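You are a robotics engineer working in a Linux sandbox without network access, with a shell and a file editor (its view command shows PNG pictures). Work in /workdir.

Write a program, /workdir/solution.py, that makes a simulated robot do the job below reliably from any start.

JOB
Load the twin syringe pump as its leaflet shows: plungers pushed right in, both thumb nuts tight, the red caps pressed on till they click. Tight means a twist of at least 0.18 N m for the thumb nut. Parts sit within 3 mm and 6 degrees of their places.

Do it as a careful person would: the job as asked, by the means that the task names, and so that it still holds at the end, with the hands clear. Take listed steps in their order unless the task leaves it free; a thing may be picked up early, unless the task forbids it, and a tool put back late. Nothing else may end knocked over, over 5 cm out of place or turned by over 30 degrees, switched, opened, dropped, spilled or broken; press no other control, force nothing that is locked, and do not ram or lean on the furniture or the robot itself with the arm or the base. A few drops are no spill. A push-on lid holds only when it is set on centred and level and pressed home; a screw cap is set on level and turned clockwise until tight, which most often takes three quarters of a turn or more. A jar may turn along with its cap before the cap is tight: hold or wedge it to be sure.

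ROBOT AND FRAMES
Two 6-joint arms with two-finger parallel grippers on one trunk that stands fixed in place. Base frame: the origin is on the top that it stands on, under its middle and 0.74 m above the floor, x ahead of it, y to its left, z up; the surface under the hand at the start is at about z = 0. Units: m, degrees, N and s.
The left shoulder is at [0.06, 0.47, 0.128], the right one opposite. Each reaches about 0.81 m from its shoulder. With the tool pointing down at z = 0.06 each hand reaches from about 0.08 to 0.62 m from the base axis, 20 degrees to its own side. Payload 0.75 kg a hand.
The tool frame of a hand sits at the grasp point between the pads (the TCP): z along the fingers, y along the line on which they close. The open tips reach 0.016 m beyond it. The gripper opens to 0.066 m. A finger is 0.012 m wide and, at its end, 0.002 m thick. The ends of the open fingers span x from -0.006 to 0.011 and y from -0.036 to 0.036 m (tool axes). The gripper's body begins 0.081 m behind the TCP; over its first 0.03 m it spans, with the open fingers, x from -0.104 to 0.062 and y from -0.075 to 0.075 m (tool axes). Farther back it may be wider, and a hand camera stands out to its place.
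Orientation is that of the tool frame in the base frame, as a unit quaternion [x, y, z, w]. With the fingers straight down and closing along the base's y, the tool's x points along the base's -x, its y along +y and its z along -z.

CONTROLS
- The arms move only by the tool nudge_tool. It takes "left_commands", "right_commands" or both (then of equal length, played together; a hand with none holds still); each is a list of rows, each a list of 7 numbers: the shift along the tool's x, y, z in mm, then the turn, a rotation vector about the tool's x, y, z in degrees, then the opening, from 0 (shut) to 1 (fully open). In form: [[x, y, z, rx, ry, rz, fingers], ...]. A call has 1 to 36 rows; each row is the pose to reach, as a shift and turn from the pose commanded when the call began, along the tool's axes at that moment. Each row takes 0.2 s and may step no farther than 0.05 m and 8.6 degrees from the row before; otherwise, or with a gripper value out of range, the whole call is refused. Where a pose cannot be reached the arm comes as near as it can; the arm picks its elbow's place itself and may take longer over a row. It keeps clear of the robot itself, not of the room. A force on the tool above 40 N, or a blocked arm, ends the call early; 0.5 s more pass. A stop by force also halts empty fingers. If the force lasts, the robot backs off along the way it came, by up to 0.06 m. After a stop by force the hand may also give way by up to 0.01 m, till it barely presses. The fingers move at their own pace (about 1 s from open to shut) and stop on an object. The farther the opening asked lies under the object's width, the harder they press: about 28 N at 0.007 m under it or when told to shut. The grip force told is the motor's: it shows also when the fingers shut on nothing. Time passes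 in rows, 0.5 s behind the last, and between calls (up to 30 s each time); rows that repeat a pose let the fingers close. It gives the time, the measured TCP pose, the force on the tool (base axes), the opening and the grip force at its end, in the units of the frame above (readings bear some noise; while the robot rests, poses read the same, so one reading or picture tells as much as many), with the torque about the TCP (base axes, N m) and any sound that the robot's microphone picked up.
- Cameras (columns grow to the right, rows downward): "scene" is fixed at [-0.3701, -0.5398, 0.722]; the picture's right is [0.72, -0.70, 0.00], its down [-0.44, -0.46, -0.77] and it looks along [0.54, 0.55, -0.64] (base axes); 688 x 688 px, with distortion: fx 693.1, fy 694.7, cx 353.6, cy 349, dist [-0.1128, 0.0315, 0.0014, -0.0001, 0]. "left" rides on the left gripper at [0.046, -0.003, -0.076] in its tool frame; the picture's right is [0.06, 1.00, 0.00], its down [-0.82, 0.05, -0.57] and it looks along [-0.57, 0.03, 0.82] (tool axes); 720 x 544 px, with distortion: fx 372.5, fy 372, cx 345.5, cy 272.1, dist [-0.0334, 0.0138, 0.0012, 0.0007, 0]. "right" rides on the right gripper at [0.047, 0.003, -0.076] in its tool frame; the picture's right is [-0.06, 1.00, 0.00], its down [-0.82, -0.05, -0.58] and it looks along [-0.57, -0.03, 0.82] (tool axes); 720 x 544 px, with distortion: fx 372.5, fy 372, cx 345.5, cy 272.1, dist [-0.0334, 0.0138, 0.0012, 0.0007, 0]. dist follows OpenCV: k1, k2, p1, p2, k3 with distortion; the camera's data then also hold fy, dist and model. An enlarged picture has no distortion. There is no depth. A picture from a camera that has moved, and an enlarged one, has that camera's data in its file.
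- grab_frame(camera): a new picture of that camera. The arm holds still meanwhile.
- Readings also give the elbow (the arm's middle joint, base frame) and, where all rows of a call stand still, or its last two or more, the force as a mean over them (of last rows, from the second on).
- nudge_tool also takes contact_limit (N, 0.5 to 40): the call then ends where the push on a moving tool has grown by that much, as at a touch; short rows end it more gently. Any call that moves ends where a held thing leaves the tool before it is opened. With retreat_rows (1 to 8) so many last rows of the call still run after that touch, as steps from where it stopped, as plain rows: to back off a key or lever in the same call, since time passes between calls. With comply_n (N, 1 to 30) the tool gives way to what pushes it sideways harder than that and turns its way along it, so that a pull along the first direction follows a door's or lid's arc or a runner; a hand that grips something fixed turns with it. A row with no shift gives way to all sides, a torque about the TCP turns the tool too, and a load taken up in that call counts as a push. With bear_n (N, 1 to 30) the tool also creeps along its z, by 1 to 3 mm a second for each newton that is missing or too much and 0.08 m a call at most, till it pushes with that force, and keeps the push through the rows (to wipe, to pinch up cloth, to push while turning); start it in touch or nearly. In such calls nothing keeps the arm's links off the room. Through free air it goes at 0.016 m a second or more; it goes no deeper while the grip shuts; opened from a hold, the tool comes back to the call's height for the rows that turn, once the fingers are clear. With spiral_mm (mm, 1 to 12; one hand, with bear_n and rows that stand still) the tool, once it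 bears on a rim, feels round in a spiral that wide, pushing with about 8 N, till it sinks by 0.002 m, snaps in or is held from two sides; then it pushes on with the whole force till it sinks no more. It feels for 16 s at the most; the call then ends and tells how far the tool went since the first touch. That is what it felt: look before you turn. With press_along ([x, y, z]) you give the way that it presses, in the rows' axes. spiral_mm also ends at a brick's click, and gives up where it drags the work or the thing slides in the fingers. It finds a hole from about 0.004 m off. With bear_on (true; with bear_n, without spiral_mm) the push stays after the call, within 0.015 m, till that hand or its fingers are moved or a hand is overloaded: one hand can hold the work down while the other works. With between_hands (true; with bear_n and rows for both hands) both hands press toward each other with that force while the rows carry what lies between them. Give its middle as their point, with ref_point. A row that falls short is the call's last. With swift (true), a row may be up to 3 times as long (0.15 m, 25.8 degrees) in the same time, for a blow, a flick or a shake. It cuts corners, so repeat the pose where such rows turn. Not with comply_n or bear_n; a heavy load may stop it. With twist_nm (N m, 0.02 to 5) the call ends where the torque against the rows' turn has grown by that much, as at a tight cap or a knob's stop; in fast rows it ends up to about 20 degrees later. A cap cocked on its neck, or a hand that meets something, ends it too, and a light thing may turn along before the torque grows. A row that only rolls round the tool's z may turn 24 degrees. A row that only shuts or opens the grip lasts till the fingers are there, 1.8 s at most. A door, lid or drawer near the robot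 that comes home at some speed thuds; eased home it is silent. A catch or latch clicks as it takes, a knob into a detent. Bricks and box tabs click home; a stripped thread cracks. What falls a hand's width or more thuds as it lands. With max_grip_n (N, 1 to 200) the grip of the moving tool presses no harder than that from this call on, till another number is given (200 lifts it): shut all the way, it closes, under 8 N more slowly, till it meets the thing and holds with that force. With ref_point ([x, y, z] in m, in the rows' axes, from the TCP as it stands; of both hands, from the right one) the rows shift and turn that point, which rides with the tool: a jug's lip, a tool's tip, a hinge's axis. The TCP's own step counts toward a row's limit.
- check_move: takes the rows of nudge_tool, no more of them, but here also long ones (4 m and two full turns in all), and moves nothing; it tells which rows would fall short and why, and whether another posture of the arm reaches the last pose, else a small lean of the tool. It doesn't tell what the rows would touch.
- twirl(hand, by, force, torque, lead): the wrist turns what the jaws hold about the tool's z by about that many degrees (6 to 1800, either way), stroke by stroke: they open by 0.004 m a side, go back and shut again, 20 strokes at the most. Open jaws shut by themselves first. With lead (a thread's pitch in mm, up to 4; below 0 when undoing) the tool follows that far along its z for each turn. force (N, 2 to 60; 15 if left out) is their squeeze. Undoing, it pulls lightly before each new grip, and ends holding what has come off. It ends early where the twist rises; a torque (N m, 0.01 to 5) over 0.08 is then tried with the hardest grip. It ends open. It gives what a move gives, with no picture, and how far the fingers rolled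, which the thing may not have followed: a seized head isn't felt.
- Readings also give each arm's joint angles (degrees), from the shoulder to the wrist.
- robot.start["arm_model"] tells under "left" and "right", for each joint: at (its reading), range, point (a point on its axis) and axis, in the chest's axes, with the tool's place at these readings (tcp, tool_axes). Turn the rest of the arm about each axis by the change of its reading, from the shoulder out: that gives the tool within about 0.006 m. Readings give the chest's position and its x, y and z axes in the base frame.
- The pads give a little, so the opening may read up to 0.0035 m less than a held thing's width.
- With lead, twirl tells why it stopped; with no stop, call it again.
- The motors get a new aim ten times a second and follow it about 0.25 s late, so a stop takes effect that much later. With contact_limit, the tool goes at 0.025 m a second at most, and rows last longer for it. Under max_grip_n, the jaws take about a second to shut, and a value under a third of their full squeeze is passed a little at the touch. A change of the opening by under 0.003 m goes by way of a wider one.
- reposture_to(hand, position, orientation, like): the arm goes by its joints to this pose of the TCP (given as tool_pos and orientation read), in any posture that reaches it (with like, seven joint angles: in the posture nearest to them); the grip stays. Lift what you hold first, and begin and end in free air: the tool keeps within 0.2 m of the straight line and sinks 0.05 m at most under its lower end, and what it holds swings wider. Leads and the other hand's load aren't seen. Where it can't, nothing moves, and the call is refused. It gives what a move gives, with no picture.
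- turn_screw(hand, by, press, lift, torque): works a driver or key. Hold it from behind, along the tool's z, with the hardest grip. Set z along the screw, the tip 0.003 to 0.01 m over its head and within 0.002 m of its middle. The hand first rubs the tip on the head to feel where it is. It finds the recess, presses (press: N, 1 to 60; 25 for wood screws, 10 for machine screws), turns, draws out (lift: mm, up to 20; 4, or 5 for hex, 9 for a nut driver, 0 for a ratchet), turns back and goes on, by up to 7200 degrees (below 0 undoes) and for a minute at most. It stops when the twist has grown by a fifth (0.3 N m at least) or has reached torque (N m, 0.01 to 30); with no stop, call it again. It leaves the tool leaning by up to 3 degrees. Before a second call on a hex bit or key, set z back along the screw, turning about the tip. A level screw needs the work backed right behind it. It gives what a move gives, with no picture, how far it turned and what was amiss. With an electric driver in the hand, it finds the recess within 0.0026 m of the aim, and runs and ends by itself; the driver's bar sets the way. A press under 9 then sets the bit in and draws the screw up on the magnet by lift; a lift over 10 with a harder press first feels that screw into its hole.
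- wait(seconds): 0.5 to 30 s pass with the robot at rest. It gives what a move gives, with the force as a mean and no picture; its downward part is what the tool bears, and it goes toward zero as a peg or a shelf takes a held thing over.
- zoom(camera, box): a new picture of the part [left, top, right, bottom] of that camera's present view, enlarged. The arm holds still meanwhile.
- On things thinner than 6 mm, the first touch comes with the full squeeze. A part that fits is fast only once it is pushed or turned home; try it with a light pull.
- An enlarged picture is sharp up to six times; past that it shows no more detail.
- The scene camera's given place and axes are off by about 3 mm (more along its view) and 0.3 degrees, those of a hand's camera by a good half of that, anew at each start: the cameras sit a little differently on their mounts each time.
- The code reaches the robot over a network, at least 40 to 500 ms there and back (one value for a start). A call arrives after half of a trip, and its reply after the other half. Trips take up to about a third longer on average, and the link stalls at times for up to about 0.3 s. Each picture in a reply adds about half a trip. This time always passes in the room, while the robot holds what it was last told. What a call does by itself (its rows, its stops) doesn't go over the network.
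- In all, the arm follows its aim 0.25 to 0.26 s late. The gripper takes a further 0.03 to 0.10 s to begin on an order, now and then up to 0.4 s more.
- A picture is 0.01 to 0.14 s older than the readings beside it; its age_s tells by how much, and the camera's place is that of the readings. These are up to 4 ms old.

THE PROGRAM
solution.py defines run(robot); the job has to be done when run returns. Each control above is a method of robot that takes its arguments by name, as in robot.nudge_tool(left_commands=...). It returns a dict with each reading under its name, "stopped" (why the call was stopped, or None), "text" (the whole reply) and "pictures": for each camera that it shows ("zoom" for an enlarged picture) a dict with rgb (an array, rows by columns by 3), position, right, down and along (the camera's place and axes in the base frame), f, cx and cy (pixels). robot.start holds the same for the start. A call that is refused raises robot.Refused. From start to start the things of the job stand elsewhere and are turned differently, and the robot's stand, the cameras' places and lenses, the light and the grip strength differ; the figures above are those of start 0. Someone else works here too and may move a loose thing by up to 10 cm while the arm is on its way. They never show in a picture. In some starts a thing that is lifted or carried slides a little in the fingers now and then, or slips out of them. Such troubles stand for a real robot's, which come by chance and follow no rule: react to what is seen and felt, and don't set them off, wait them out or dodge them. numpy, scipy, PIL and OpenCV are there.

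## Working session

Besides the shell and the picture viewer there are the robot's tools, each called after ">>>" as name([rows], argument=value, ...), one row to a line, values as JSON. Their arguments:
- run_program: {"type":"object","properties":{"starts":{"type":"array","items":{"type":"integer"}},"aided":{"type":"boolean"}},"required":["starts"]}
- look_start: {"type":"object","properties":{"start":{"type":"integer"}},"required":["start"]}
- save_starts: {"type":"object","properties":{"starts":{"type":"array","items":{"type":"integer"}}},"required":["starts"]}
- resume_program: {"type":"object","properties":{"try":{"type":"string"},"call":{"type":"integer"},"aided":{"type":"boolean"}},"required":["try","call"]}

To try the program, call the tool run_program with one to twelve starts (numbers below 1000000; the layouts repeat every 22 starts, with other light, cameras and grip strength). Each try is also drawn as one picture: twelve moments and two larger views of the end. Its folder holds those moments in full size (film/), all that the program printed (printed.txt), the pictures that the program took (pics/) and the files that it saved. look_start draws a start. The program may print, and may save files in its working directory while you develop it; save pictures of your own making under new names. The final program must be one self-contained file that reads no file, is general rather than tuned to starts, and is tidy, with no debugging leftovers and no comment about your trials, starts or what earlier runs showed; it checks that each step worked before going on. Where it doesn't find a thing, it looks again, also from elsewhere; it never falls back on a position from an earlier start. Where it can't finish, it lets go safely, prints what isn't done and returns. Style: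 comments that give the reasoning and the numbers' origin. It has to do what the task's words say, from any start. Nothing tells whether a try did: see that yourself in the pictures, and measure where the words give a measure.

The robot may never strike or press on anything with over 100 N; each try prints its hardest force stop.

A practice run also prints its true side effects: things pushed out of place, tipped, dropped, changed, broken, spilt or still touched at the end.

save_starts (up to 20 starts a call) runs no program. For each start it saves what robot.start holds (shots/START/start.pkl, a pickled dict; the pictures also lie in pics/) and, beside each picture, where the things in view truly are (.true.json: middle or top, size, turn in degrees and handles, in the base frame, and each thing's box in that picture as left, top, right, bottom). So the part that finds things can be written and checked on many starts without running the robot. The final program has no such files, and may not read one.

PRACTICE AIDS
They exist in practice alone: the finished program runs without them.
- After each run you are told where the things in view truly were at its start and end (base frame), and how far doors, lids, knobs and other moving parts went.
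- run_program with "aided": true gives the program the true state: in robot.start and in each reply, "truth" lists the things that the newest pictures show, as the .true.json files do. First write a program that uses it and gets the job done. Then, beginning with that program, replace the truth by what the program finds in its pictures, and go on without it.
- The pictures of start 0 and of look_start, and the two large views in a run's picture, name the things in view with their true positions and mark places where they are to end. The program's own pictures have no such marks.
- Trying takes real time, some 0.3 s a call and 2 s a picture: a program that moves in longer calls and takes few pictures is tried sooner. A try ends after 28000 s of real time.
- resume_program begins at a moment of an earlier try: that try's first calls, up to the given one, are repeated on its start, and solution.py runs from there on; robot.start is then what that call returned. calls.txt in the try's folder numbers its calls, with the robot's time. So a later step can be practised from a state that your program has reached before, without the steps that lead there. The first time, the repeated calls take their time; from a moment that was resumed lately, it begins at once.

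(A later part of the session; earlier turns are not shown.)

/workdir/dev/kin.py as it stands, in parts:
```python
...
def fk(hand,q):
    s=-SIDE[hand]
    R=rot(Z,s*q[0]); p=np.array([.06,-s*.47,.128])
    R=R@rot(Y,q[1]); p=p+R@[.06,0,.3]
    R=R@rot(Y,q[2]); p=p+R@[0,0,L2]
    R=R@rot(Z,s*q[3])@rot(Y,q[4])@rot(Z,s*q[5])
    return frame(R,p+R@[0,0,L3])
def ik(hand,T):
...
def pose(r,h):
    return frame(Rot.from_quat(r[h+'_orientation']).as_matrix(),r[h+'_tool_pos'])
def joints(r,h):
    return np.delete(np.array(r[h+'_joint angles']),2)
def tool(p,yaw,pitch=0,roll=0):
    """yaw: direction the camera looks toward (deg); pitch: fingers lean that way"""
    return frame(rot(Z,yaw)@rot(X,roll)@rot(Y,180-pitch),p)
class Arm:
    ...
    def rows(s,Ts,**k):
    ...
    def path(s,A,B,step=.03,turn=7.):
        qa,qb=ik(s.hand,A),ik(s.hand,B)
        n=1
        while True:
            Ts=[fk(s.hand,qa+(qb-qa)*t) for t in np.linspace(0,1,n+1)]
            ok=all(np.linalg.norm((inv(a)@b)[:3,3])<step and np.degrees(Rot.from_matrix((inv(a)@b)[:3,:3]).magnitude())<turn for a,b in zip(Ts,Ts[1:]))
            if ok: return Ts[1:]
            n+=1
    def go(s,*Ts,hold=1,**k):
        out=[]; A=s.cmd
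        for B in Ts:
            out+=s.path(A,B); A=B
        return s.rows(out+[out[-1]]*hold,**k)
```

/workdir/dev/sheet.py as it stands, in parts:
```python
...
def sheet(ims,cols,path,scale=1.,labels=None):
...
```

```bash
cd /workdir; cat dev/kin.py; cat dev/models_dev.py; cat dev/P.json; cat dev/lib0.py; cat dev/sheet.py
```

```text
import numpy as np
from scipy.spatial.transform import Rotation as Rot
def rot(axis, deg):
    return Rot.from_rotvec(np.radians(deg)*np.asarray(axis,float)).as_matrix()
X,Y,Z=np.eye(3)
def frame(R=np.eye(3),p=(0,0,0)):
    T=np.eye(4); T[:3,:3]=R; T[:3,3]=p; return T
def inv(T):
    return frame(T[:3,:3].T,-T[:3,:3].T@T[:3,3])
SIDE={'left':1.,'right':-1.}
L1=np.hypot(.06,.3); A1=np.degrees(np.arctan2(.06,.3)); L2=.3; L3=.2
def fk(hand,q):
    s=-SIDE[hand]
    R=rot(Z,s*q[0]); p=np.array([.06,-s*.47,.128])
    R=R@rot(Y,q[1]); p=p+R@[.06,0,.3]
    R=R@rot(Y,q[2]); p=p+R@[0,0,L2]
    R=R@rot(Z,s*q[3])@rot(Y,q[4])@rot(Z,s*q[5])
    return frame(R,p+R@[0,0,L3])
def ik(hand,T):
    s=-SIDE[hand]
    w=T[:3,3]-L3*T[:3,2]-[.06,-s*.47,.128]
    r=np.hypot(w[0],w[1]); d=np.linalg.norm(w)
    c=(d*d-L1*L1-L2*L2)/(2*L1*L2)
    if abs(c)>1: return None
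    bend=np.arccos(c)
    yaw=np.degrees(np.arctan2(w[1],w[0]))
    up=np.degrees(np.arctan2(r,w[2])-np.arctan2(L2*np.sin(bend),L1+L2*c))
    q1=up-A1; q2=np.degrees(bend)+A1
    W=(rot(Z,yaw)@rot(Y,q1+q2)).T@T[:3,:3]
    a,b,c=Rot.from_matrix(W).as_euler('ZYZ',degrees=True)
    return np.array([s*yaw,q1,q2,s*a,b,s*c])
def pose(r,h):
    return frame(Rot.from_quat(r[h+'_orientation']).as_matrix(),r[h+'_tool_pos'])
def joints(r,h):
    return np.delete(np.array(r[h+'_joint angles']),2)
def tool(p,yaw,pitch=0,roll=0):
    """yaw: direction the camera looks toward (deg); pitch: fingers lean that way"""
    return frame(rot(Z,yaw)@rot(X,roll)@rot(Y,180-pitch),p)
class Arm:
    def __init__(s,robot,hand):
        s.robot=robot; s.hand=hand; s.cmd=pose(robot.start,hand); s.r=robot.start; s.grip=1.
    def rows(s,Ts,**k):
        for i in range(0,len(Ts),36):
            rows=[]
            for T in Ts[i:i+36]:
                D=inv(s.cmd)@T
                rows.append([*map(float,D[:3,3]*1000),*map(float,Rot.from_matrix(D[:3,:3]).as_rotvec(degrees=True)),float(s.grip)])
            s.r=s.robot.nudge_tool(**{s.hand+'_commands':rows},**k); s.cmd=T
            if s.r['stopped']: print('stopped',s.r['stopped']); s.cmd=pose(s.r,s.hand); break
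        return s.r
    def path(s,A,B,step=.03,turn=7.):
        qa,qb=ik(s.hand,A),ik(s.hand,B)
        n=1
        while True:
            Ts=[fk(s.hand,qa+(qb-qa)*t) for t in np.linspace(0,1,n+1)]
            ok=all(np.linalg.norm((inv(a)@b)[:3,3])<step and np.degrees(Rot.from_matrix((inv(a)@b)[:3,:3]).magnitude())<turn for a,b in zip(Ts,Ts[1:]))
            if ok: return Ts[1:]
            n+=1
    def go(s,*Ts,hold=1,**k):
        out=[]; A=s.cmd
        for B in Ts:
            out+=s.path(A,B); A=B
        return s.rows(out+[out[-1]]*hold,**k)
PAINTS = {'mat': (.33, .46, .40), 'board': (.5, .5, .5), 'dark': (.17, .17, .17), 'white': (.82, .8, .73),
          'steel': None, 'hole': None, 'blue': (.17, .26, .5), 'red': (.72, .17, .14), 'orange': (.88, .46, .18),
          'green': (.2, .48, .29), 'glass': (.58,.6,.58), 'bright': (.75,.75,.75), 'black': (.04,.04,.04)}
P=dict(
 pump=dict(hx=62.5,hy=125,hz=45,r=5,rt=3,
  t0=63,t1=73,sx=54,vx=35,vz=62,sz=74,vo=12,vi=12,w0=-3,w1=20,wc=0.5,wz=66,
  px=54,p0=-12,p1=-8,pz=65,pc=1.5,pcz=60,cx=54,c0=-83,c1=-53,cz=60,ex=46,e0=-109,e1=-102,ez=60,
  y1=11,a1=9,b1=4,h1=88,k1=92,y2=-67,a2=4,b2=9,h2=78,k2=82,sr=3,s1=106,s2=106,rx=39,rz=52,rr=2.5,ch=1.5),
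 barrel=dict(fr=15,ft=4,gr=9.5,g1=83,br=9.5,b1=87,nr=5,n1=92,tr=2,t1=99,hr=8),
 plunger=dict(dr=11,dt=4,rr=6.5,r1=115,pr=7,p1=124,p2=125,pc=6),
 cap=dict(r=6.5,l=22,c=.7,hr=4),
 nut=dict(r=12.8,h=14,hr=3),
 bar=dict(hx=48,hy=8,h=9,sx=10.5,sy=4.7),
 yoke=dict(hx=52,y0=-15,y1=15,y2=23,y3=29,h=35,hr=30,sx=4.7,sy=10.5,lx=44,mx=26),
 board=dict(hx=110,hy=160,h=10,a0=-102,a1=-8,b0=3,b1=97,y0=62,y1=68,y2=117,y3=123,hb=19,hp=22,c0=-90,c1=-25,d0=-27,d1=-13,hc=22.5,y4=62,y5=68,y6=117,y7=123),
 finger=dict(tx=6,tt=2,tz=16,a=10,b=10,c=30,y=0))
def rounded(hx,hy,r,z):
    a=np.radians([0,30,60,90]); out=[]
    for k,(sx,sy) in enumerate([(1,1),(-1,1),(-1,-1),(1,-1)]):
        out+= [[sx*(hx-r)+r*np.cos(t+k*np.pi/2),sy*(hy-r)+r*np.sin(t+k*np.pi/2),z] for t in a]
    return np.array(out)
def m_pump(hx,hy,hz,r,rt,t0,t1,sx,vx,vz,sz,vo,vi,w0,w1,wc,wz,px,p0,p1,pz,pc,pcz,cx,c0,c1,cz,ex,e0,e1,ez,y1,a1,b1,h1,k1,y2,a2,b2,h2,k2,sr,s1,s2,rx,rz,rr,ch):
    S=[Solid('white',rounded(hx,hy,r,0),*[rounded(hx-rt*(1-np.cos(t)),hy-rt*(1-np.cos(t)),r-rt*(1-np.cos(t)),hz-rt+rt*np.sin(t)) for t in np.radians([0,30,60,90])])]
    for ya,yb in ((t0,t1),(w0,w1)):
        S.append(box('dark',-sx,sx,ya,yb,hz,vz))
        for lo,hi in (((-vx,vx),(-vx+vi,vx-vi)),((vx,sx),(vx+vo,sx)),((-sx,-vx),(-sx,-vx-vo))):
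            S.append(Solid('dark',rectangle(*lo,ya,yb,vz),rectangle(*hi,ya+(wc if ya==w0 else 0),yb,sz)))
    S.append(Solid('steel',rectangle(-px,px,p0,p1,hz),rectangle(-px,px,p0,p1,pcz),rectangle(-px,px,p0,p1-pc,pz)))
    S+=[box('dark',-cx,cx,c0,c1,hz,cz),box('dark',-ex,ex,e0,e1,hz,ez)]
    for y,a,b,z,h,k,s in ((y1,a1,b1,sz,h1,k1,s1),(y2,a2,b2,cz,h2,k2,s2)):
        S.append(Solid('steel',rectangle(-a,a,y-b,y+b,z),rectangle(-a,a,y-b,y+b,h),rectangle(-a+ch,a-ch,y-b+ch,y+b-ch,k)))
        S.append(turned('steel',[(k,sr),(s-1,sr),(s,sr-1)],'z',(0,y),16))
    for x,q in ((-rx,rr),(rx,rr),(0,4)):
        S.append(turned('steel',[(e1,q),(p0,q)],'y',(x,rz),16))
    return S
def m_barrel(fr,ft,gr,g1,br,b1,nr,n1,tr,t1,hr):
    return [turned('blue',[(0,fr),(ft,fr)]),turned('glass',[(ft,gr),(g1,gr)]),turned('blue',[(g1,br),(b1,br)]),turned('blue',[(b1,nr),(n1,nr)]),turned('steel',[(n1,tr),(t1,tr)],sides=16),turned('hole',[(-.02,hr),(0,hr)])]
def m_plunger(dr,dt,rr,r1,pr,p1,p2,pc):
    return [turned('blue',[(0,dr),(dt,dr)]),turned('bright',[(dt,rr),(r1,rr)]),turned('white',[(r1,pr),(p1,pr),(p2,pc)])]
def m_cap(r,l,c,hr):
    return [turned('red',[(0,r-c),(c,r),(l-c,r),(l,r-c)]),turned('hole',[(-.02,hr),(0,hr)])]
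def m_nut(r,h,hr):
    return [turned('dark',[(0,r),(h,r)],'z'),turned('black',[(-.02,hr),(h+.02,hr)],'z',sides=16)]
def m_bar(hx,hy,h,sx,sy):
    return [box('orange',-hx,hx,-hy,hy,0,h),box('hole',-sx,sx,-sy,sy,-.02,h+.02)]
def m_yoke(hx,y0,y1,y2,y3,h,hr,sx,sy,lx,mx):
    return [box('green',-hx,hx,y0,y1,0,h),box('green',-hx,hx,y1,y3,hr,h),box('green',-hx,-lx,y2,y3,0,hr),box('green',lx,hx,y2,y3,0,hr),box('green',-mx,mx,y2,y3,0,hr),box('black',-sx,sx,-sy,sy,-.02,h+.02)]
def m_board(hx,hy,h,a0,a1,b0,b1,y0,y1,y2,y3,hb,hp,c0,c1,d0,d1,hc,y4,y5,y6,y7):
    return [box('board',-hx,hx,-hy,hy,0,h),box('dark',a0,a1,y0,y1,h,hb),box('dark',a0,a1,y2,y3,h,hb),box('dark',b0,b1,y4,y5,h,hp),box('dark',b0,b1,y6,y7,h,hp),box('dark',c0,c1,d0,d1,h,hc)]
def m_finger(tx,tt,tz,a,b,c,y):
    return [Solid('dark',rectangle(-tx,tx,y,y+tt,tz),rectangle(-a,b,y,y+c,-40))]
def model(n,p=None): return globals()['m_'+n](**(p or P[n]))
def finger_solids(opening):
    h=opening*500-.15; out=[]
    for s in (1,-1):
        f=lambda R: R*[1,s,1]
        out.append(Solid('black',f(rectangle(-2,8,h,h+1.6,16)),f(rectangle(-15.7,15.8,h+3.8,h+17.2,-22))))
        out.append(Solid('black',f(rectangle(-15.7,15.8,h+3.8,h+17.2,-22)),f(rectangle(-30,22,h+7.8,h+34,-62))))
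        out.append(Solid('black',f(rectangle(-10,22,h+10,h+40,-38)),f(rectangle(-30,25,h+8,h+40,-64))))
    return out
{"pump": {"hx": 62.500003789405795, "hy": 125.00000180085107, "hz": 45.39262437262663, "r": 4.6239421235075735, "rt": 4.941826895317876, "t0": 64.12538990371645, "t1": 73.99509495482054, "sx": 53.970944853748385, "vx": 34.041818264809095, "vz": 61.593498250726995, "sz": 73.08599817189405, "vo": 11.802590491777154, "vi": 11.806855336255488, "w0": 0.05096781166602746, "w1": 21.975236735407876, "wc": 4.2830242794631676e-07, "wz": 66.0, "px": 54.015199097705036, "p0": -10.896338386576538, "p1": -6.068495609255109, "pz": 66.02708623648283, "pc": 1.9133356844805194, "pcz": 63.56939019284196, "cx": 53.80439408377109, "c0": -81.9027976644126, "c1": -51.3518557173619, "cz": 58.68932268116723, "ex": 45.77989982068264, "e0": -107.9763856659514, "e1": -100.41302937822923, "ez": 58.577188925973985, "y1": 11.972263786353807, "a1": 10.066453969063977, "b1": 4.003351467932086, "h1": 90.4738525562331, "k1": 92.27957196818157, "y2": -66.16862947440981, "a2": 3.9419343293414912, "b2": 8.903367507372558, "h2": 76.49157829626877, "k2": 78.95571983826173, "sr": 2.925058086559639, "s1": 105.6122752502673, "s2": 105.40445276513461, "rx": 39.05621152343635, "rz": 51.8351579111257, "rr": 1.9576330364964092, "ch": 1.5315366476845236}, "barrel": {"fr": 14.710941448214006, "ft": 3.855217039308007, "gr": 9.511063409013413, "g1": 80.60837054343793, "br": 9.327281864664442, "b1": 84.5167667279111, "nr": 4.843249722121302, "n1": 90.74669763867035, "tr": 1.9999992041120604, "t1": 97.788462497657, "hr": 9.392493346834105}, "plunger": {"dr": 10.699260509967907, "dt": 4.787219440940561, "rr": 6.737093229942951, "r1": 112.65928508533412, "pr": 7.026873162159256, "p1": 122.92900577732163, "p2":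 124.15317192879132, "pc": 5.999999033910334}, "cap": {"r": 6.418544733244806, "l": 21.679167439143928, "c": 0.49999602253687714, "hr": 4.2607659688960435}, "nut": {"r": 12.796647318076044, "h": 13.33105555741225, "hr": 3.2815399543329873}, "bar": {"hx": 47.679907172943594, "hy": 7.923482175206172, "h": 8.008400355702591, "sx": 10.614789771390953, "sy": 4.65885366082502}, "yoke": {"hx": 51.95267428586551, "y0": -13.883596345104484, "y1": 14.768525314835953, "y2": 24.612658551526984, "y3": 29.881183264034703, "h": 34.5848584971138, "hr": 29.084100353733486, "sx": 4.698720712990852, "sy": 9.729304913065585, "lx": 43.440940686955926, "mx": 24.74220492137264}, "board": {"hx": 109.02980070355622, "hy": 159.02941408146393, "h": 9.999992031244178, "a0": -99.99999749061526, "a1": -10.000006720523745, "b0": 5.000006165281, "b1": 94.9999954287845, "y0": 54.000001668854274, "y1": 61.99999560023832, "y2": 118.00000138428436, "y3": 126.00000136077507, "hb": 23.423820257804277, "hp": 24.532394443739257, "c0": -95.00000048458818, "c1": -20.000000843161214, "d0": -28.000003198794957, "d1": -12.000000562101352, "hc": 22.744045798122787, "y4": 54.000002299712264, "y5": 61.99999400977032, "y6": 118.00000495985405, "y7": 125.99999855648636}, "finger": {"tx": 6, "tt": 2, "tz": 16, "a": 10, "b": 10, "c": 30, "y": 0}}import pickle,sys,time
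sys.path.insert(0,'/workdir/dev')
for f in ('src/10_geometry.py','dev/models_dev.py','src/30_vision.py'): exec(compile(open('/workdir/'+f).read(),f,'exec'))
from sheet import sheet
import kin
np.set_printoptions(precision=2,suppress=True,linewidth=160)
def undist(shot):
    if 'dist' not in shot: return shot
    K=np.array([[shot['f'],0,shot['cx']],[0,shot['fy'],shot['cy']],[0,0,1]]); K2=K.copy(); K2[1,1]=shot['f']
    return dict({k:v for k,v in shot.items() if k!='dist'},rgb=cv2.undistort(shot['rgb'],K,np.array(shot['dist']),None,K2))
def draw(fit,chosen=None,gap=3):
    pic=fit.picture; im=pic.rgb.copy(); im[pic.hidden>0]=im[pic.hidden>0]//2+np.uint8([40,0,40])
    e=Edges(pic,fit.placed(),chosen or list(range(len(fit.things))),gap); u,_=fit.linearise(e)
    for p,s in zip(u,e.signed): cv2.circle(im,tuple(np.round(p).astype(int)),0,(255,0,255) if s else (0,255,255),1)
    return im
import sys,pickle,cv2,numpy as np
def sheet(ims,cols,path,scale=1.,labels=None):
    ims=[cv2.resize(i,None,fx=scale,fy=scale,interpolation=cv2.INTER_AREA) if scale!=1 else i.copy() for i in ims]
    h=max(i.shape[0] for i in ims); w=max(i.shape[1] for i in ims)
    rows=(len(ims)+cols-1)//cols
    W=np.zeros((h*rows,w*cols,3),np.uint8)
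    for k,i in enumerate(ims):
        i=np.ascontiguousarray(i)
        if labels: cv2.putText(i,str(labels[k]),(5,20),0,.6,(255,255,0),2)
        W[k//cols*h:k//cols*h+i.shape[0],k%cols*w:k%cols*w+i.shape[1]]=i
    cv2.imwrite(path,W[...,::-1])
if __name__=='__main__':
    L=pickle.load(open(sys.argv[1]+'/log.pkl','rb'))
    idx=eval(sys.argv[2]); sheet([L[i][1]['rgb'] for i in idx],int(sys.argv[3]),'/tmp/a.png',float(sys.argv[4]) if len(sys.argv)>4 else 1,list(idx))
```

View /workdir/start0/pics/000_scene.png

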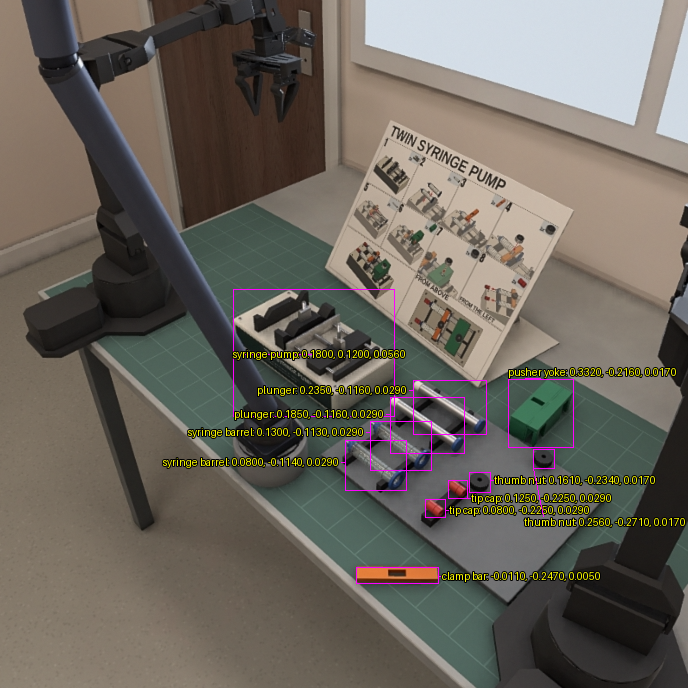

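```bash
cd /workdir; cat > solution.py <<'EOF'
import sys,pickle,time
sys.path.insert(0,'/workdir/dev')
from kin import *
def run(robot):
    log=[]
    L,R=Arm(robot,'left'),Arm(robot,'right')
    for a,poses in ((L,[tool((.2,.15,.2),-90,10),tool((.13,-.1,.16),-90,25)]),(R,[tool((.18,.05,.2),90,15),tool((.2,-.25,.12),45,0)])):
        home=a.cmd
        for T in poses:
            a.go(T,hold=2)
            q0=ik(a.hand,T)
            seq=list(np.arange(0,1.01,.1))+[1.25,1.5,2,2.5,3]+list(np.arange(2.75,-3.01,-.25))+list(np.arange(-2.5,.01,.5))
            for s in seq:
                q=q0+s*np.array([.5,.5,.5,1.5,1.5,1.5])
                r=a.rows([fk(a.hand,q)])
                log.append((a.hand,q,{k:v for k,v in r.items() if k!='pictures'}))
            for k in range(3):
                r=robot.wait(seconds=2)
                log.append((a.hand,q,{k:v for k,v in r.items() if k!='pictures'}))
        a.go(home)
    pickle.dump(log,open('play.pkl','wb'))
    print(r['text'])
    t=time.time(); z=robot.zoom(camera='left',box=[0,0,720,544]); print(time.time()-t, {k:(v.shape if k=='rgb' else v) for k,v in z['pictures']['zoom'].items()})
    print(z['text'])
EOF
```

```text
(no output)
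```

>>> run_program(starts=[0,3])

```text
start 0: the program ran to its end; ended at 205 s after 203 calls; force stops 0; side effects: none; picture: runs/005_start0/film.png
truly, at the start (base frame, m): syringe pump middle [0.18, 0.12, 0.056], turned -90.0 degrees; syringe barrel middle [0.08, -0.114, 0.029], turned -95.0 degrees; plunger middle [0.185, -0.116, 0.029], turned -94.0 degrees; syringe barrel middle [0.13, -0.113, 0.029], turned -93.0 degrees; plunger middle [0.235, -0.116, 0.029], turned -78.0 degrees; clamp bar middle [-0.011, -0.247, 0.005], turned -135.0 degrees; pusher yoke middle [0.332, -0.216, 0.017], turned 94.0 degrees; tip cap middle [0.08, -0.225, 0.029], turned 0.0 degrees; thumb nut middle [0.161, -0.234, 0.017], turned -99.0 degrees; tip cap middle [0.125, -0.225, 0.029], turned 0.0 degrees; thumb nut middle [0.256, -0.271, 0.017], turned 79.0 degrees; green collection tube middle [0.399, -0.552, 0.043], turned -90.0 degrees; red collection tube middle [0.355, -0.552, 0.043], turned -90.0 degrees; vacuum gauge middle [0.449, -0.552, 0.03], turned -90.0 degrees; blue collection tube middle [0.311, -0.552, 0.043], turned -90.0 degrees; extraction cartridge middle [0.399, -0.6, 0.043], turned -90.0 degrees
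truly, at the end (base frame, m): syringe pump middle [0.18, 0.12, 0.056], turned -90.0 degrees; syringe barrel middle [0.08, -0.114, 0.029], turned -95.0 degrees; plunger middle [0.185, -0.116, 0.029], turned -94.0 degrees; syringe barrel middle [0.13, -0.113, 0.029], turned -93.0 degrees; plunger middle [0.235, -0.116, 0.029], turned -78.0 degrees; clamp bar middle [-0.011, -0.247, 0.005], turned -135.0 degrees; pusher yoke middle [0.332, -0.216, 0.017], turned 94.0 degrees; tip cap middle [0.08, -0.225, 0.029], turned 0.0 degrees; thumb nut middle [0.161, -0.234, 0.017], turned -99.0 degrees; tip cap middle [0.125, -0.225, 0.029], turned 0.0 degrees; thumb nut middle [0.256, -0.271, 0.017], turned 79.0 degrees; green collection tube middle [0.399, -0.552, 0.043], turned -90.0 degrees; red collection tube middle [0.355, -0.552, 0.043], turned -90.0 degrees; vacuum gauge middle [0.449, -0.552, 0.03], turned -90.0 degrees; blue collection tube middle [0.311, -0.552, 0.043], turned -90.0 degrees; extraction cartridge middle [0.355, -0.598, 0.043], turned -90.0 degrees
time_s: 202.4
left_tool_pos: [0.3969, 0.4712, 0.2691]
left_orientation: [0.0, 1.0, 0.001, -0.007]
left_force: [0.1, -0.2, 0.4]
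left_mean force: [0.41, 0.05, -0.17]
left_ft_torque: [-0.01, -0.03, -0.01]
left_opening: 0.0661
left_finger_force: 0.1
left_joint angles: [-0.1, -3.3, 0.0, 86.0, -0.1, 98.1, -0.2]
left_elbow: [0.0996, 0.4726, 0.4309]
right_tool_pos: [0.2043, -0.2503, 0.1214]
right_orientation: [-0.383, 0.924, -0.003, 0.009]
right_force: [0.7, -1.1, 2.8]
right_mean force: [1.1, -0.79, 2.28]
right_ft_torque: [0.02, -0.05, 0.17]
right_opening: 0.0661
right_finger_force: 0.0
right_joint angles: [57.4, -14.6, 0.0, 126.6, -1.0, 67.3, 12.7]
right_elbow: [0.0497, -0.4838, 0.4349]
chest position: [-0.0, 0.0, 0.128]
chest axes: [[1.0, 0.0, 0.0], [0.0, 1.0, 0.0], [0.0, 0.0, 1.0]]
1.452678918838501 {'position': array([0.3508, 0.4677, 0.3461]), 'right': array([-0.059 ,  0.9982,  0.0044]), 'down': array([0.8235, 0.0462, 0.5654]), 'along': array([ 0.5642,  0.0369, -0.8248]), 'f': 364.9, 'cx': 346.5, 'cy': 274.3, 'age_s': 0.036, 'rgb': (546, 720, 3)}
0.98 times; it has an f, cx and cy of its own

start 3: the program ran to its end; ended at 247 s after 203 calls; force stops 0; side effects: none; picture: runs/005_start3/film.png
truly, at the start (base frame, m): syringe pump middle [0.18, 0.12, 0.056], turned -90.0 degrees; syringe barrel middle [0.084, -0.107, 0.029], turned -94.0 degrees; plunger middle [0.189, -0.109, 0.029], turned -89.0 degrees; syringe barrel middle [0.134, -0.107, 0.029], turned -92.0 degrees; plunger middle [0.239, -0.109, 0.029], turned -70.0 degrees; clamp bar middle [0.096, -0.285, 0.015], turned -57.0 degrees; pusher yoke middle [0.238, -0.377, 0.025], turned -126.0 degrees; tip cap middle [0.084, -0.218, 0.029], turned 0.0 degrees; thumb nut middle [0.189, -0.218, 0.017], turned 90.0 degrees; tip cap middle [0.129, -0.218, 0.029], turned 0.0 degrees; thumb nut middle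 [0.269, -0.239, 0.017], turned -164.0 degrees; yellow collection tube middle [0.267, -0.552, 0.043], turned -90.0 degrees; blue collection tube middle [0.311, -0.552, 0.043], turned -90.0 degrees; red collection tube middle [0.355, -0.552, 0.043], turned -90.0 degrees; extraction cartridge middle [0.269, -0.599, 0.043], turned -90.0 degrees; extraction cartridge middle [0.313, -0.599, 0.043], turned -90.0 degrees
truly, at the end (base frame, m): syringe pump middle [0.18, 0.12, 0.056], turned -90.0 degrees; syringe barrel middle [0.084, -0.107, 0.029], turned -94.0 degrees; plunger middle [0.189, -0.109, 0.029], turned -89.0 degrees; syringe barrel middle [0.134, -0.107, 0.029], turned -92.0 degrees; plunger middle [0.239, -0.109, 0.029], turned -70.0 degrees; clamp bar middle [0.096, -0.285, 0.015], turned -57.0 degrees; pusher yoke middle [0.238, -0.377, 0.025], turned -126.0 degrees; tip cap middle [0.084, -0.218, 0.029], turned 0.0 degrees; thumb nut middle [0.189, -0.218, 0.017], turned 90.0 degrees; tip cap middle [0.129, -0.218, 0.029], turned 0.0 degrees; thumb nut middle [0.269, -0.239, 0.017], turned -164.0 degrees; yellow collection tube middle [0.267, -0.552, 0.043], turned -90.0 degrees; blue collection tube middle [0.311, -0.552, 0.043], turned -90.0 degrees; red collection tube middle [0.355, -0.552, 0.043], turned -90.0 degrees; extraction cartridge middle [0.269, -0.599, 0.043], turned -90.0 degrees; extraction cartridge middle [0.313, -0.599, 0.043], turned -90.0 degrees
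time_s: 243.9
left_tool_pos: [0.396, 0.467, 0.2783]
left_orientation: [0.0, 1.0, 0.0, -0.008]
left_force: [0.7, -0.2, 0.5]
left_mean force: [0.16, 0.09, 0.14]
left_ft_torque: [-0.01, -0.02, -0.01]
left_opening: 0.0661
left_finger_force: 0.1
left_joint angles: [0.5, -3.1, 0.0, 84.1, 0.0, 100.0, 0.5]
left_elbow: [0.1037, 0.4723, 0.4296]
right_tool_pos: [0.2037, -0.2501, 0.1209]
right_orientation: [-0.384, 0.923, -0.002, 0.004]
right_force: [-0.1, -1.3, 0.7]
right_mean force: [0.01, -1.28, 1.75]
right_ft_torque: [0.07, -0.01, 0.06]
right_opening: 0.066
right_finger_force: 0.0
right_joint angles: [57.2, -14.3, 0.0, 126.4, -0.5, 67.6, 12.2]
right_elbow: [0.0533, -0.4837, 0.4323]
chest position: [-0.0001, -0.0001, 0.1279]
chest axes: [[1.0, 0.0, 0.0], [0.0, 1.0, 0.0], [0.0, 0.0, 1.0]]
1.5718491077423096 {'position': array([0.3512, 0.4644, 0.3552]), 'right': array([-0.0603,  0.9982,  0.0016]), 'down': array([0.8266, 0.0491, 0.5607]), 'along': array([ 0.5596,  0.0352, -0.828 ]), 'f': 364.9, 'cx': 346.5, 'cy': 274.3, 'age_s': 0.092, 'rgb': (546, 720, 3)}
0.98 times; it has an f, cx and cy of its own
```

```bash
cd /workdir; cat > /tmp/p1.py <<'EOF'
import sys,pickle
sys.path.insert(0,'/workdir/dev')
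from kin import *
import matplotlib; matplotlib.use('Agg'); import matplotlib.pyplot as plt
fig,ax=plt.subplots(4,6,figsize=(18,11))
for s,c in ((0,'b'),(3,'r')):
    L=pickle.load(open(f'runs/005_start{s}/play.pkl','rb')); n=len(L)//4
    for k in range(4):
        S=L[k*n:(k+1)*n]; h=S[0][0]
        qc=np.array([x[1] for x in S]); qr=np.array([ik(h,pose(x[2],h)) for x in S]); qj=np.array([joints(x[2],h) for x in S])
        for j in range(6):
            ax[k,j].plot(qc[:,j]-qc[0,j],qr[:,j]-qc[:,j],c+'.-',ms=3,lw=.6); ax[k,j].grid(True); ax[k,j].set_title(f'{h} j{j} q={qc[0,j]:.0f}')
plt.tight_layout(); plt.savefig('/tmp/a.png',dpi=75)
EOF
python /tmp/p1.py 2>&1 | tail -3; head -12 runs/005_start0/calls.txt | cut -c1-200
```

```text
    import matplotlib; matplotlib.use('Agg'); import matplotlib.pyplot as plt
    ^^^^^^^^^^^^^^^^^
ModuleNotFoundError: No module named 'matplotlib'
1 3.9 s nudge_tool
2 4.7 s nudge_tool
3 5.5 s nudge_tool
4 6.3 s nudge_tool
5 7.1 s nudge_tool
6 7.9 s nudge_tool
7 8.7 s nudge_tool
8 9.5 s nudge_tool
9 10.3 s nudge_tool
10 11.1 s nudge_tool
11 11.9 s nudge_tool
12 12.7 s nudge_tool
```

```bash
cd /workdir; cat > dev/plot.py <<'EOF'
import cv2,numpy as np
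COL=[(0,0,220),(220,0,0),(0,150,0),(200,120,0),(150,0,150),(0,150,150),(0,0,0)]
def plot(series,title='',size=(300,230),lines=True):
    im=np.full((size[1],size[0],3),255,np.uint8)
    P=np.concatenate([np.c_[x,y] for x,y in series]); lo,hi=P.min(0),P.max(0); hi=np.maximum(hi,lo+1e-6)
    f=lambda p:np.c_[35+(p[:,0]-lo[0])/(hi[0]-lo[0])*(size[0]-45),size[1]-20-(p[:,1]-lo[1])/(hi[1]-lo[1])*(size[1]-40)].astype(np.int32)
    if lo[1]<0<hi[1]: cv2.polylines(im,[f(np.array([[lo[0],0],[hi[0],0]]))],False,(200,200,200))
    for k,(x,y) in enumerate(series):
        u=f(np.c_[x,y])
        if lines: cv2.polylines(im,[u],False,COL[k%7],1,cv2.LINE_AA)
        for p in u: cv2.circle(im,tuple(map(int,p)),1,COL[k%7],-1)
    t=lambda s,p:cv2.putText(im,s,p,0,.35,(0,0,0),1,cv2.LINE_AA)
    t(title,(40,12)); t('%.3g'%hi[1],(0,24)); t('%.3g'%lo[1],(0,size[1]-20)); t('%.3g'%lo[0],(30,size[1]-5)); t('%.3g'%hi[0],(size[0]-35,size[1]-5))
    return im
EOF
cat > /tmp/p1.py <<'EOF'
import sys,pickle
sys.path.insert(0,'/workdir/dev')
from kin import *
from plot import plot; from sheet import sheet
ser=[[] for _ in range(24)]; tit=['']*24
for s in (0,3):
    L=pickle.load(open(f'runs/005_start{s}/play.pkl','rb')); n=len(L)//4
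    for k in range(4):
        S=L[k*n:(k+1)*n]; h=S[0][0]
        qc=np.array([x[1] for x in S]); qr=np.array([ik(h,pose(x[2],h)) for x in S]); qj=np.array([joints(x[2],h) for x in S])
        for j in range(6):
            ser[k*6+j].append((qc[:,j]-qc[0,j],qr[:,j]-qc[:,j])); tit[k*6+j]=f'{h} j{j} q={qc[0,j]:.0f}'
sheet([plot(a,b,(260,200)) for a,b in zip(ser,tit)],6,'/tmp/a.png')
EOF
python /tmp/p1.py 2>&1 | tail -3
```

```text
(no output)
```

View /tmp/a.png

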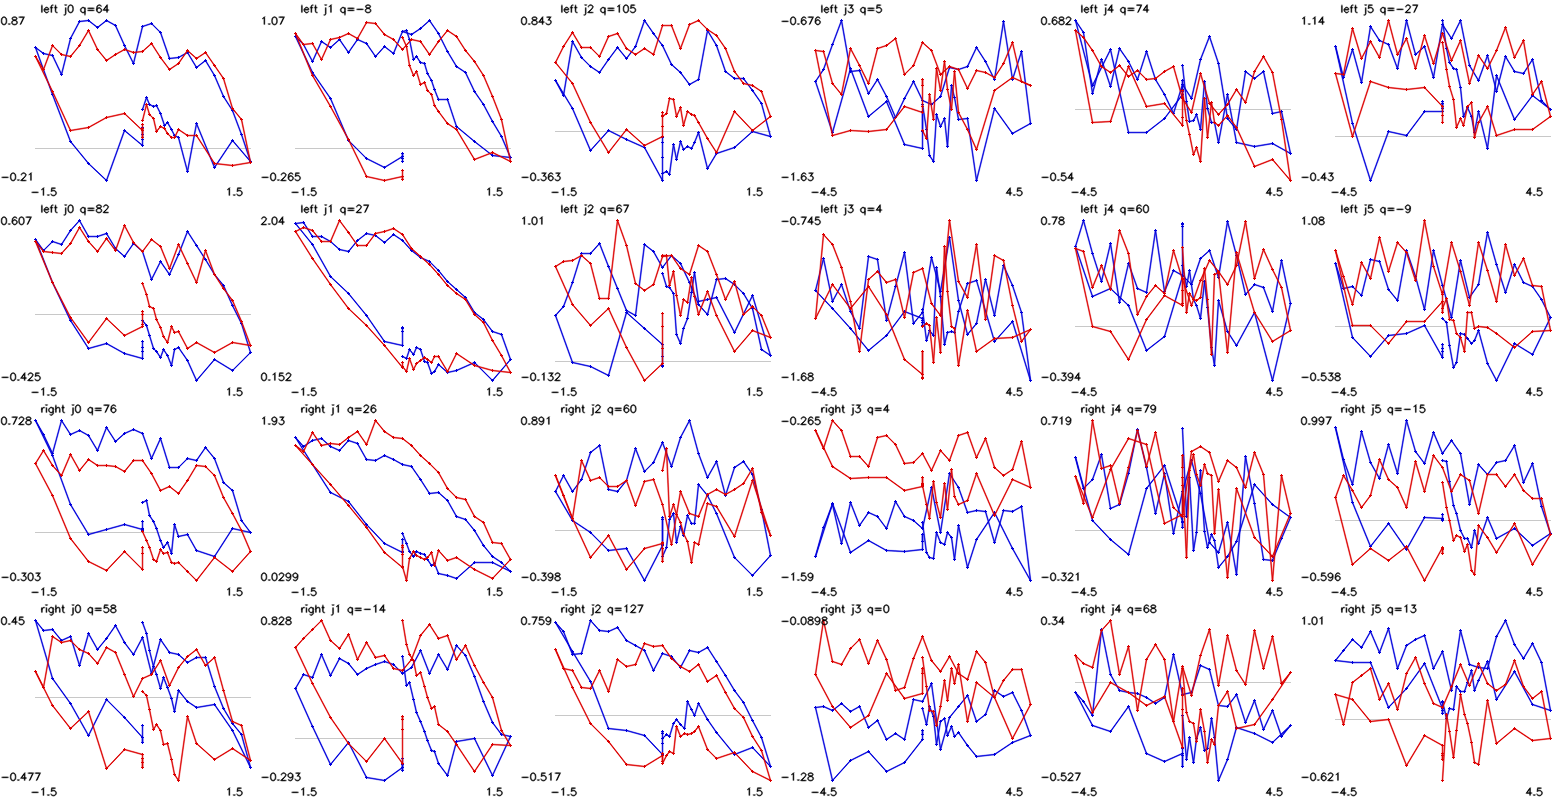

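```bash
cd /workdir; cat > /tmp/p1.py <<'EOF'
import sys,pickle
sys.path.insert(0,'/workdir/dev')
from kin import *
np.set_printoptions(precision=2,suppress=True,linewidth=200,floatmode='fixed',sign=' ')
L=pickle.load(open(f'runs/005_start0/play.pkl','rb')); n=len(L)//4
S=L[0:n]; h=S[0][0]; q0=S[0][1]
for x in S:
    print((x[1]-q0)[[0,3]], ik(h,pose(x[2],h))-q0, joints(x[2],h)-q0, (pose(x[2],h)[:3,3]-fk(h,x[1])[:3,3])*1000, np.array(x[2][h+'_force']))
EOF
python /tmp/p1.py
```

```text
[ 0.00  0.00] [ 0.27  0.98 -0.32 -1.18  0.34  1.14] [ 0.24  1.17 -0.42 -1.16  0.40  1.05] [ 2.60 -0.10 -4.60] [ 3.50 -7.00  2.00]
[ 0.05  0.15] [ 0.39  1.04 -0.25 -1.18  0.21  1.02] [ 0.44  1.07 -0.22 -1.16  0.10  1.05] [ 3.03 -0.84 -4.67] [ 4.80 -6.60  2.50]
[ 0.10  0.30] [ 0.40  1.01 -0.22 -1.18  0.21  1.03] [ 0.44  1.07 -0.22 -1.16  0.20  1.05] [ 3.96 -0.98 -4.04] [ 2.20 -5.10  1.20]
[ 0.15  0.45] [ 0.43  0.90  0.05 -1.07  0.37  1.12] [ 0.44  1.07 -0.12 -1.16  0.50  1.15] [ 3.69  0.18 -4.32] [ 2.80 -3.00  0.10]
[ 0.20  0.60] [ 0.49  0.97 -0.01 -0.64  0.56  1.26] [ 0.44  1.07 -0.02 -0.56  0.60  1.15] [ 2.92 -0.57 -3.81] [ 3.00 -5.80  2.70]
[ 0.25  0.75] [ 0.49  0.97  0.18 -0.56  0.60  1.23] [ 0.44  1.07  0.18 -0.56  0.60  1.15] [ 3.34 -0.12 -4.20] [ 3.20 -6.70  1.10]
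[ 0.30  0.90] [ 0.46  1.01  0.17 -0.36  1.11  1.10] [ 0.44  1.07  0.18 -0.46  1.00  1.15] [ 3.17  0.93 -3.99] [ 1.30 -2.00  0.60]
[ 0.35  1.05] [ 0.53  0.98  0.24 -0.38  1.06  1.33] [ 0.54  1.07  0.18 -0.46  1.00  1.35] [ 3.81  0.68 -3.59] [ 3.80 -4.50  1.70]
[ 0.40  1.20] [ 0.53  0.97  0.28  0.14  1.10  1.39] [ 0.54  1.07  0.18  0.14  1.10  1.35] [ 3.14 -0.08 -3.00] [ 0.50 -2.40  1.60]
[ 0.45  1.35] [ 0.54  0.94  0.37  0.21  1.25  1.39] [ 0.54  1.07  0.28  0.24  1.30  1.35] [ 3.47  0.36 -2.81] [ 2.30 -2.10  2.50]
[ 0.50  1.50] [ 0.58  0.91  0.50  0.23  1.24  1.75] [ 0.54  1.07  0.38  0.24  1.30  1.75] [ 4.00  0.50 -2.72] [ 2.30 -3.00  2.50]
[ 0.63  1.88] [ 0.47  1.03  0.35  0.61  1.99  1.76] [ 0.54  1.07  0.38  0.54  1.90  1.75] [ 5.18  1.14 -1.38] [ 2.60 -2.70  1.50]
[ 0.75  2.25] [ 0.92  0.93  0.59  0.62  2.00  2.85] [ 0.94  1.07  0.48  0.64  2.00  2.65] [ 4.76  0.47 -0.67] [ 1.80 -2.30  2.10]
[ 1.00  3.00] [ 0.87  1.06  0.88  1.79  2.72  3.16] [ 0.94  1.17  0.78  1.84  2.70  3.15] [ 5.02  0.68 -0.15] [ 1.30 -0.10  2.80]
[ 1.25  3.75] [ 1.31  1.19  1.25  2.39  3.49  4.15] [ 1.34  1.27  1.28  2.34  3.40  4.15] [ 4.18  1.14 -0.25] [ 2.30 -0.60  2.40]
[ 1.50  4.50] [ 1.42  1.42  1.46  3.21  4.16  4.77] [ 1.44  1.47  1.38  3.14  4.20  4.75] [ 4.94  0.95  0.03] [ 1.50  0.10  2.10]
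[ 1.38  4.12] [ 1.48  1.47  1.59  3.26  4.11  4.48] [ 1.54  1.57  1.48  3.24  4.10  4.55] [ 1.76  1.80 -2.09] [-1.00 -0.40  1.40]
[ 1.25  3.75] [ 1.51  1.48  1.56  2.72  3.72  4.51] [ 1.54  1.57  1.48  2.64  3.70  4.45] [ 1.28  1.94 -3.45] [-0.40 -0.30  0.80]
[ 1.13  3.38] [ 1.48  1.49  1.53  2.69  3.66  3.99] [ 1.54  1.57  1.48  2.64  3.60  4.05] [-0.90  2.47 -4.63] [-2.20  1.40 -1.20]
[ 1.00  3.00] [ 1.49  1.48  1.41  1.97  3.23  3.64] [ 1.54  1.57  1.38  1.94  3.30  3.55] [-0.48  2.38 -5.45] [-4.30  3.30 -3.70]
[ 0.88  2.62] [ 1.47  1.51  1.33  1.70  2.91  3.41] [ 1.54  1.57  1.28  1.64  2.80  3.45] [-1.46  2.18 -6.59] [-1.60  1.60 -2.20]
[ 0.75  2.25] [ 1.30  1.43  1.40  1.41  2.09  2.69] [ 1.44  1.57  1.28  1.24  2.10  2.85] [-1.14  1.47 -7.87] [ 0.50 -2.30 -1.30]
[ 0.63  1.88] [ 1.28  1.44  1.39  0.92  1.81  2.67] [ 1.34  1.57  1.28  0.84  1.80  2.65] [-1.62  1.94 -9.28] [-1.10 -2.70 -3.20]
[ 0.50  1.50] [ 1.12  1.46  0.89  0.53  1.85  2.05] [ 1.14  1.57  0.78  0.54  1.80  1.95] [-1.30  1.70 -8.32] [-2.30  0.10 -3.90]
[ 0.38  1.12] [ 0.98  1.45  0.73  0.17  1.68  1.83] [ 1.04  1.47  0.68  0.14  1.60  1.85] [-1.48  2.05 -8.89] [-0.90 -2.30 -4.10]
[ 0.25  0.75] [ 1.03  1.25  0.70 -0.38  1.13  1.89] [ 1.04  1.27  0.68 -0.36  1.00  1.85] [-1.86  1.68 -9.00] [-0.70 -1.80 -3.10]
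[ 0.12  0.38] [ 0.97  1.07  0.63 -0.81  0.46  1.34] [ 0.94  1.17  0.68 -0.86  0.40  1.25] [-1.73  0.90 -8.93] [ 0.50 -2.70 -2.80]
[ 0.00  0.00] [ 0.83  0.98  0.65 -1.16  0.19  1.10] [ 0.84  1.07  0.58 -1.26  0.20  1.05] [ -2.10   1.70 -10.00] [-0.90 -0.20 -2.90]
[-0.12 -0.38] [ 0.45  0.67  0.61 -1.42 -0.41  0.20] [ 0.44  0.77  0.48 -1.46 -0.40  0.15] [-0.97  1.89 -9.30] [-0.60  0.80 -4.20]
[-0.25 -0.75] [ 0.45  0.60  0.59 -1.89 -0.64  0.14] [ 0.44  0.77  0.48 -1.96 -0.60  0.15] [ -1.73   2.46 -10.33] [ 0.00 -1.30 -3.50]
[-0.38 -1.12] [ 0.46  0.39  0.27 -2.38 -0.89 -0.32] [ 0.44  0.47  0.18 -2.36 -0.90 -0.35] [-1.99  1.92 -8.79] [-0.80 -1.60 -3.40]
[-0.50 -1.50] [ 0.37  0.38  0.05 -2.63 -1.06 -0.36] [ 0.34  0.47 -0.02 -2.56 -1.00 -0.55] [-2.65  1.76 -9.08] [-1.00  0.10 -4.50]
[-0.62 -1.88] [ 0.19  0.29  0.01 -2.91 -1.65 -1.21] [ 0.24  0.47 -0.12 -2.96 -1.60 -1.15] [-2.50  1.28 -9.70] [-0.90 -1.00 -4.60]
[-0.75 -2.25] [ 0.12  0.06 -0.20 -3.36 -1.89 -1.35] [ 0.14  0.17 -0.32 -3.36 -1.90 -1.35] [-2.65  1.39 -8.65] [-1.20 -1.20 -4.30]
[-0.88 -2.62] [-0.02  0.04 -0.43 -3.60 -2.16 -1.68] [-0.06  0.17 -0.52 -3.66 -2.10 -1.65] [-2.89  0.99 -8.83] [-1.30 -0.70 -3.20]
[-1.00 -3.00] [-0.25 -0.16 -0.51 -3.98 -2.83 -1.92] [-0.26 -0.03 -0.52 -4.06 -2.90 -1.95] [-1.92  0.56 -8.44] [-0.50 -3.60 -2.10]
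[-1.12 -3.38] [-0.62 -0.23 -0.57 -4.05 -2.99 -2.84] [-0.56 -0.13 -0.72 -4.16 -3.00 -2.85] [-1.85  1.52 -9.39] [-2.10 -1.00 -4.00]
[-1.25 -3.75] [-0.62 -0.53 -0.57 -4.57 -3.63 -2.89] [-0.56 -0.43 -0.72 -4.56 -3.50 -2.95] [-2.07  1.17 -8.86] [ 0.30 -2.50 -2.30]
[-1.38 -4.12] [-0.73 -0.50 -1.10 -5.09 -3.54 -3.55] [-0.66 -0.43 -1.12 -5.16 -3.60 -3.55] [-1.58  1.09 -7.77] [-0.50 -0.50 -4.00]
[-1.50 -4.50] [-0.82 -0.56 -1.11 -5.54 -3.82 -3.62] [-0.86 -0.43 -1.12 -5.56 -3.90 -3.75] [-1.89  1.60 -9.00] [-1.40 -1.10 -3.30]
[-1.25 -3.75] [-0.89 -0.62 -1.07 -5.10 -3.57 -3.62] [-0.86 -0.53 -1.22 -5.16 -3.50 -3.65] [ 1.73  1.27 -5.26] [ 2.10 -3.20 -1.30]
[-1.00 -3.00] [-0.95 -0.58 -1.14 -3.97 -2.54 -3.43] [-0.86 -0.53 -1.22 -4.06 -2.60 -3.35] [ 2.38  1.66 -2.24] [ 0.10  0.70 -1.60]
[-0.75 -2.25] [-0.85 -0.69 -0.74 -3.50 -2.42 -2.20] [-0.86 -0.53 -0.92 -3.56 -2.30 -2.15] [ 4.55  1.59 -0.45] [ 3.00 -3.50  3.80]
[-0.50 -1.50] [-0.71 -0.58 -0.56 -2.66 -1.68 -1.49] [-0.66 -0.53 -0.62 -2.66 -1.60 -1.45] [ 4.95  1.66  0.82] [ 1.80  0.50  2.90]
[-0.25 -0.75] [-0.13 -0.41 -0.37 -2.17 -0.82 -0.51] [-0.06 -0.33 -0.42 -2.26 -0.80 -0.35] [ 3.77  1.36  1.47] [ 1.50 -0.50  2.90]
[ 0.00  0.00] [ 0.03 -0.07 -0.36 -1.44  0.11  0.25] [ 0.04 -0.03 -0.42 -1.46  0.10  0.25] [ 4.60  1.20  2.10] [ 1.40  0.50  3.10]
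[ 0.00  0.00] [ 0.06 -0.05 -0.19 -1.23  0.22  0.32] [ 0.04  0.07 -0.22 -1.26  0.20  0.25] [ 3.30  1.70  1.00] [ 1.70 -0.80  2.20]
[ 0.00  0.00] [ 0.10 -0.08 -0.08 -1.22  0.13  0.27] [ 0.14  0.07 -0.12 -1.26  0.20  0.25] [ 3.00  1.80  0.60] [ 0.70 -0.10  2.20]
[ 0.00  0.00] [ 0.14 -0.11 -0.04 -1.34  0.15  0.34] [ 0.14  0.07 -0.12 -1.26  0.20  0.25] [ 3.00  2.10  0.50] [ 0.90  0.70  1.60]
```

```bash
cd /workdir
cat > /tmp/p2.py <<'EOF'
import sys,pickle
sys.path.insert(0,'/workdir/dev')
from kin import *
np.set_printoptions(precision=3,suppress=True,linewidth=200)
def jac(h,q):
    T=fk(h,q); J=[]
    for j in range(6):
        d=np.zeros(6); d[j]=.01; U=fk(h,q+d); J.append(np.r_[U[:3,3]-T[:3,3],Rot.from_matrix(U[:3,:3]@T[:3,:3].T).as_rotvec()]/np.radians(.01))
    return np.array(J).T
for s in (0,3):
  L=pickle.load(open(f'runs/005_start{s}/play.pkl','rb')); n=len(L)//4
  for k in range(4):
    S=L[k*n:(k+1)*n]; h=S[0][0]; J=jac(h,S[0][1])
    lead=np.array([x[1]-ik(h,pose(x[2],h)) for x in S]); tau=np.array([J.T@np.r_[x[2][h+'_force'],x[2][h+'_ft_torque']] for x in S])
    print(h,np.array([np.polyfit(lead[:,j],tau[:,j],1)[0] for j in range(6)]),np.array([np.corrcoef(lead[:,j],tau[:,j])[0,1] for j in range(6)]),tau.std(0))
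EOF
python /tmp/p2.py
cat > /tmp/p3.py <<'EOF'
import sys,pickle,cv2
sys.path.insert(0,'/workdir/dev')
from sheet import sheet
sheet([pickle.load(open(f'shots/{s}/start.pkl','rb'))['pictures']['scene']['rgb'] for s in range(11)],4,'/tmp/a.png',.58,list(range(11)))
EOF
python /tmp/p3.py
```

```text
left [-0.824 -2.009 -3.258 -0.958 -1.101 -0.261] [-0.728 -0.805 -0.842 -0.709 -0.461 -0.771] [0.36  0.951 1.353 0.278 0.589 0.122]
left [-0.924 -1.964 -1.245 -0.799 -1.452 -0.31 ] [-0.651 -0.855 -0.211 -0.576 -0.389 -0.869] [0.464 1.415 1.495 0.242 1.026 0.133]
right [-0.878 -2.026 -0.993 -0.692 -1.886 -0.256] [-0.618 -0.823 -0.192 -0.577 -0.385 -0.854] [0.405 1.388 1.627 0.221 1.168 0.114]
right [-0.732 -2.369 -3.232 -0.949 -1.613 -0.309] [-0.744 -0.855 -0.826 -0.567 -0.545 -0.737] [0.219 0.842 1.338 0.274 0.505 0.115]
left [-0.698 -2.153 -3.543 -0.797 -1.48  -0.262] [-0.68  -0.87  -0.759 -0.671 -0.594 -0.77 ] [0.271 1.043 1.414 0.206 0.642 0.114]
left [-0.677 -1.784 -2.94  -0.523 -2.595 -0.282] [-0.496 -0.816 -0.419 -0.656 -0.489 -0.79 ] [0.351 1.433 1.69  0.184 1.208 0.12 ]
right [-0.603 -1.321 -0.932 -0.767 -0.831 -0.311] [-0.451 -0.74  -0.144 -0.73  -0.149 -0.9  ] [0.371 1.12  1.556 0.218 1.313 0.12 ]
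right [-0.631 -2.058 -2.598 -1.187 -1.36  -0.266] [-0.683 -0.827 -0.744 -0.729 -0.502 -0.757] [0.231 0.753 1.153 0.308 0.513 0.115]
```

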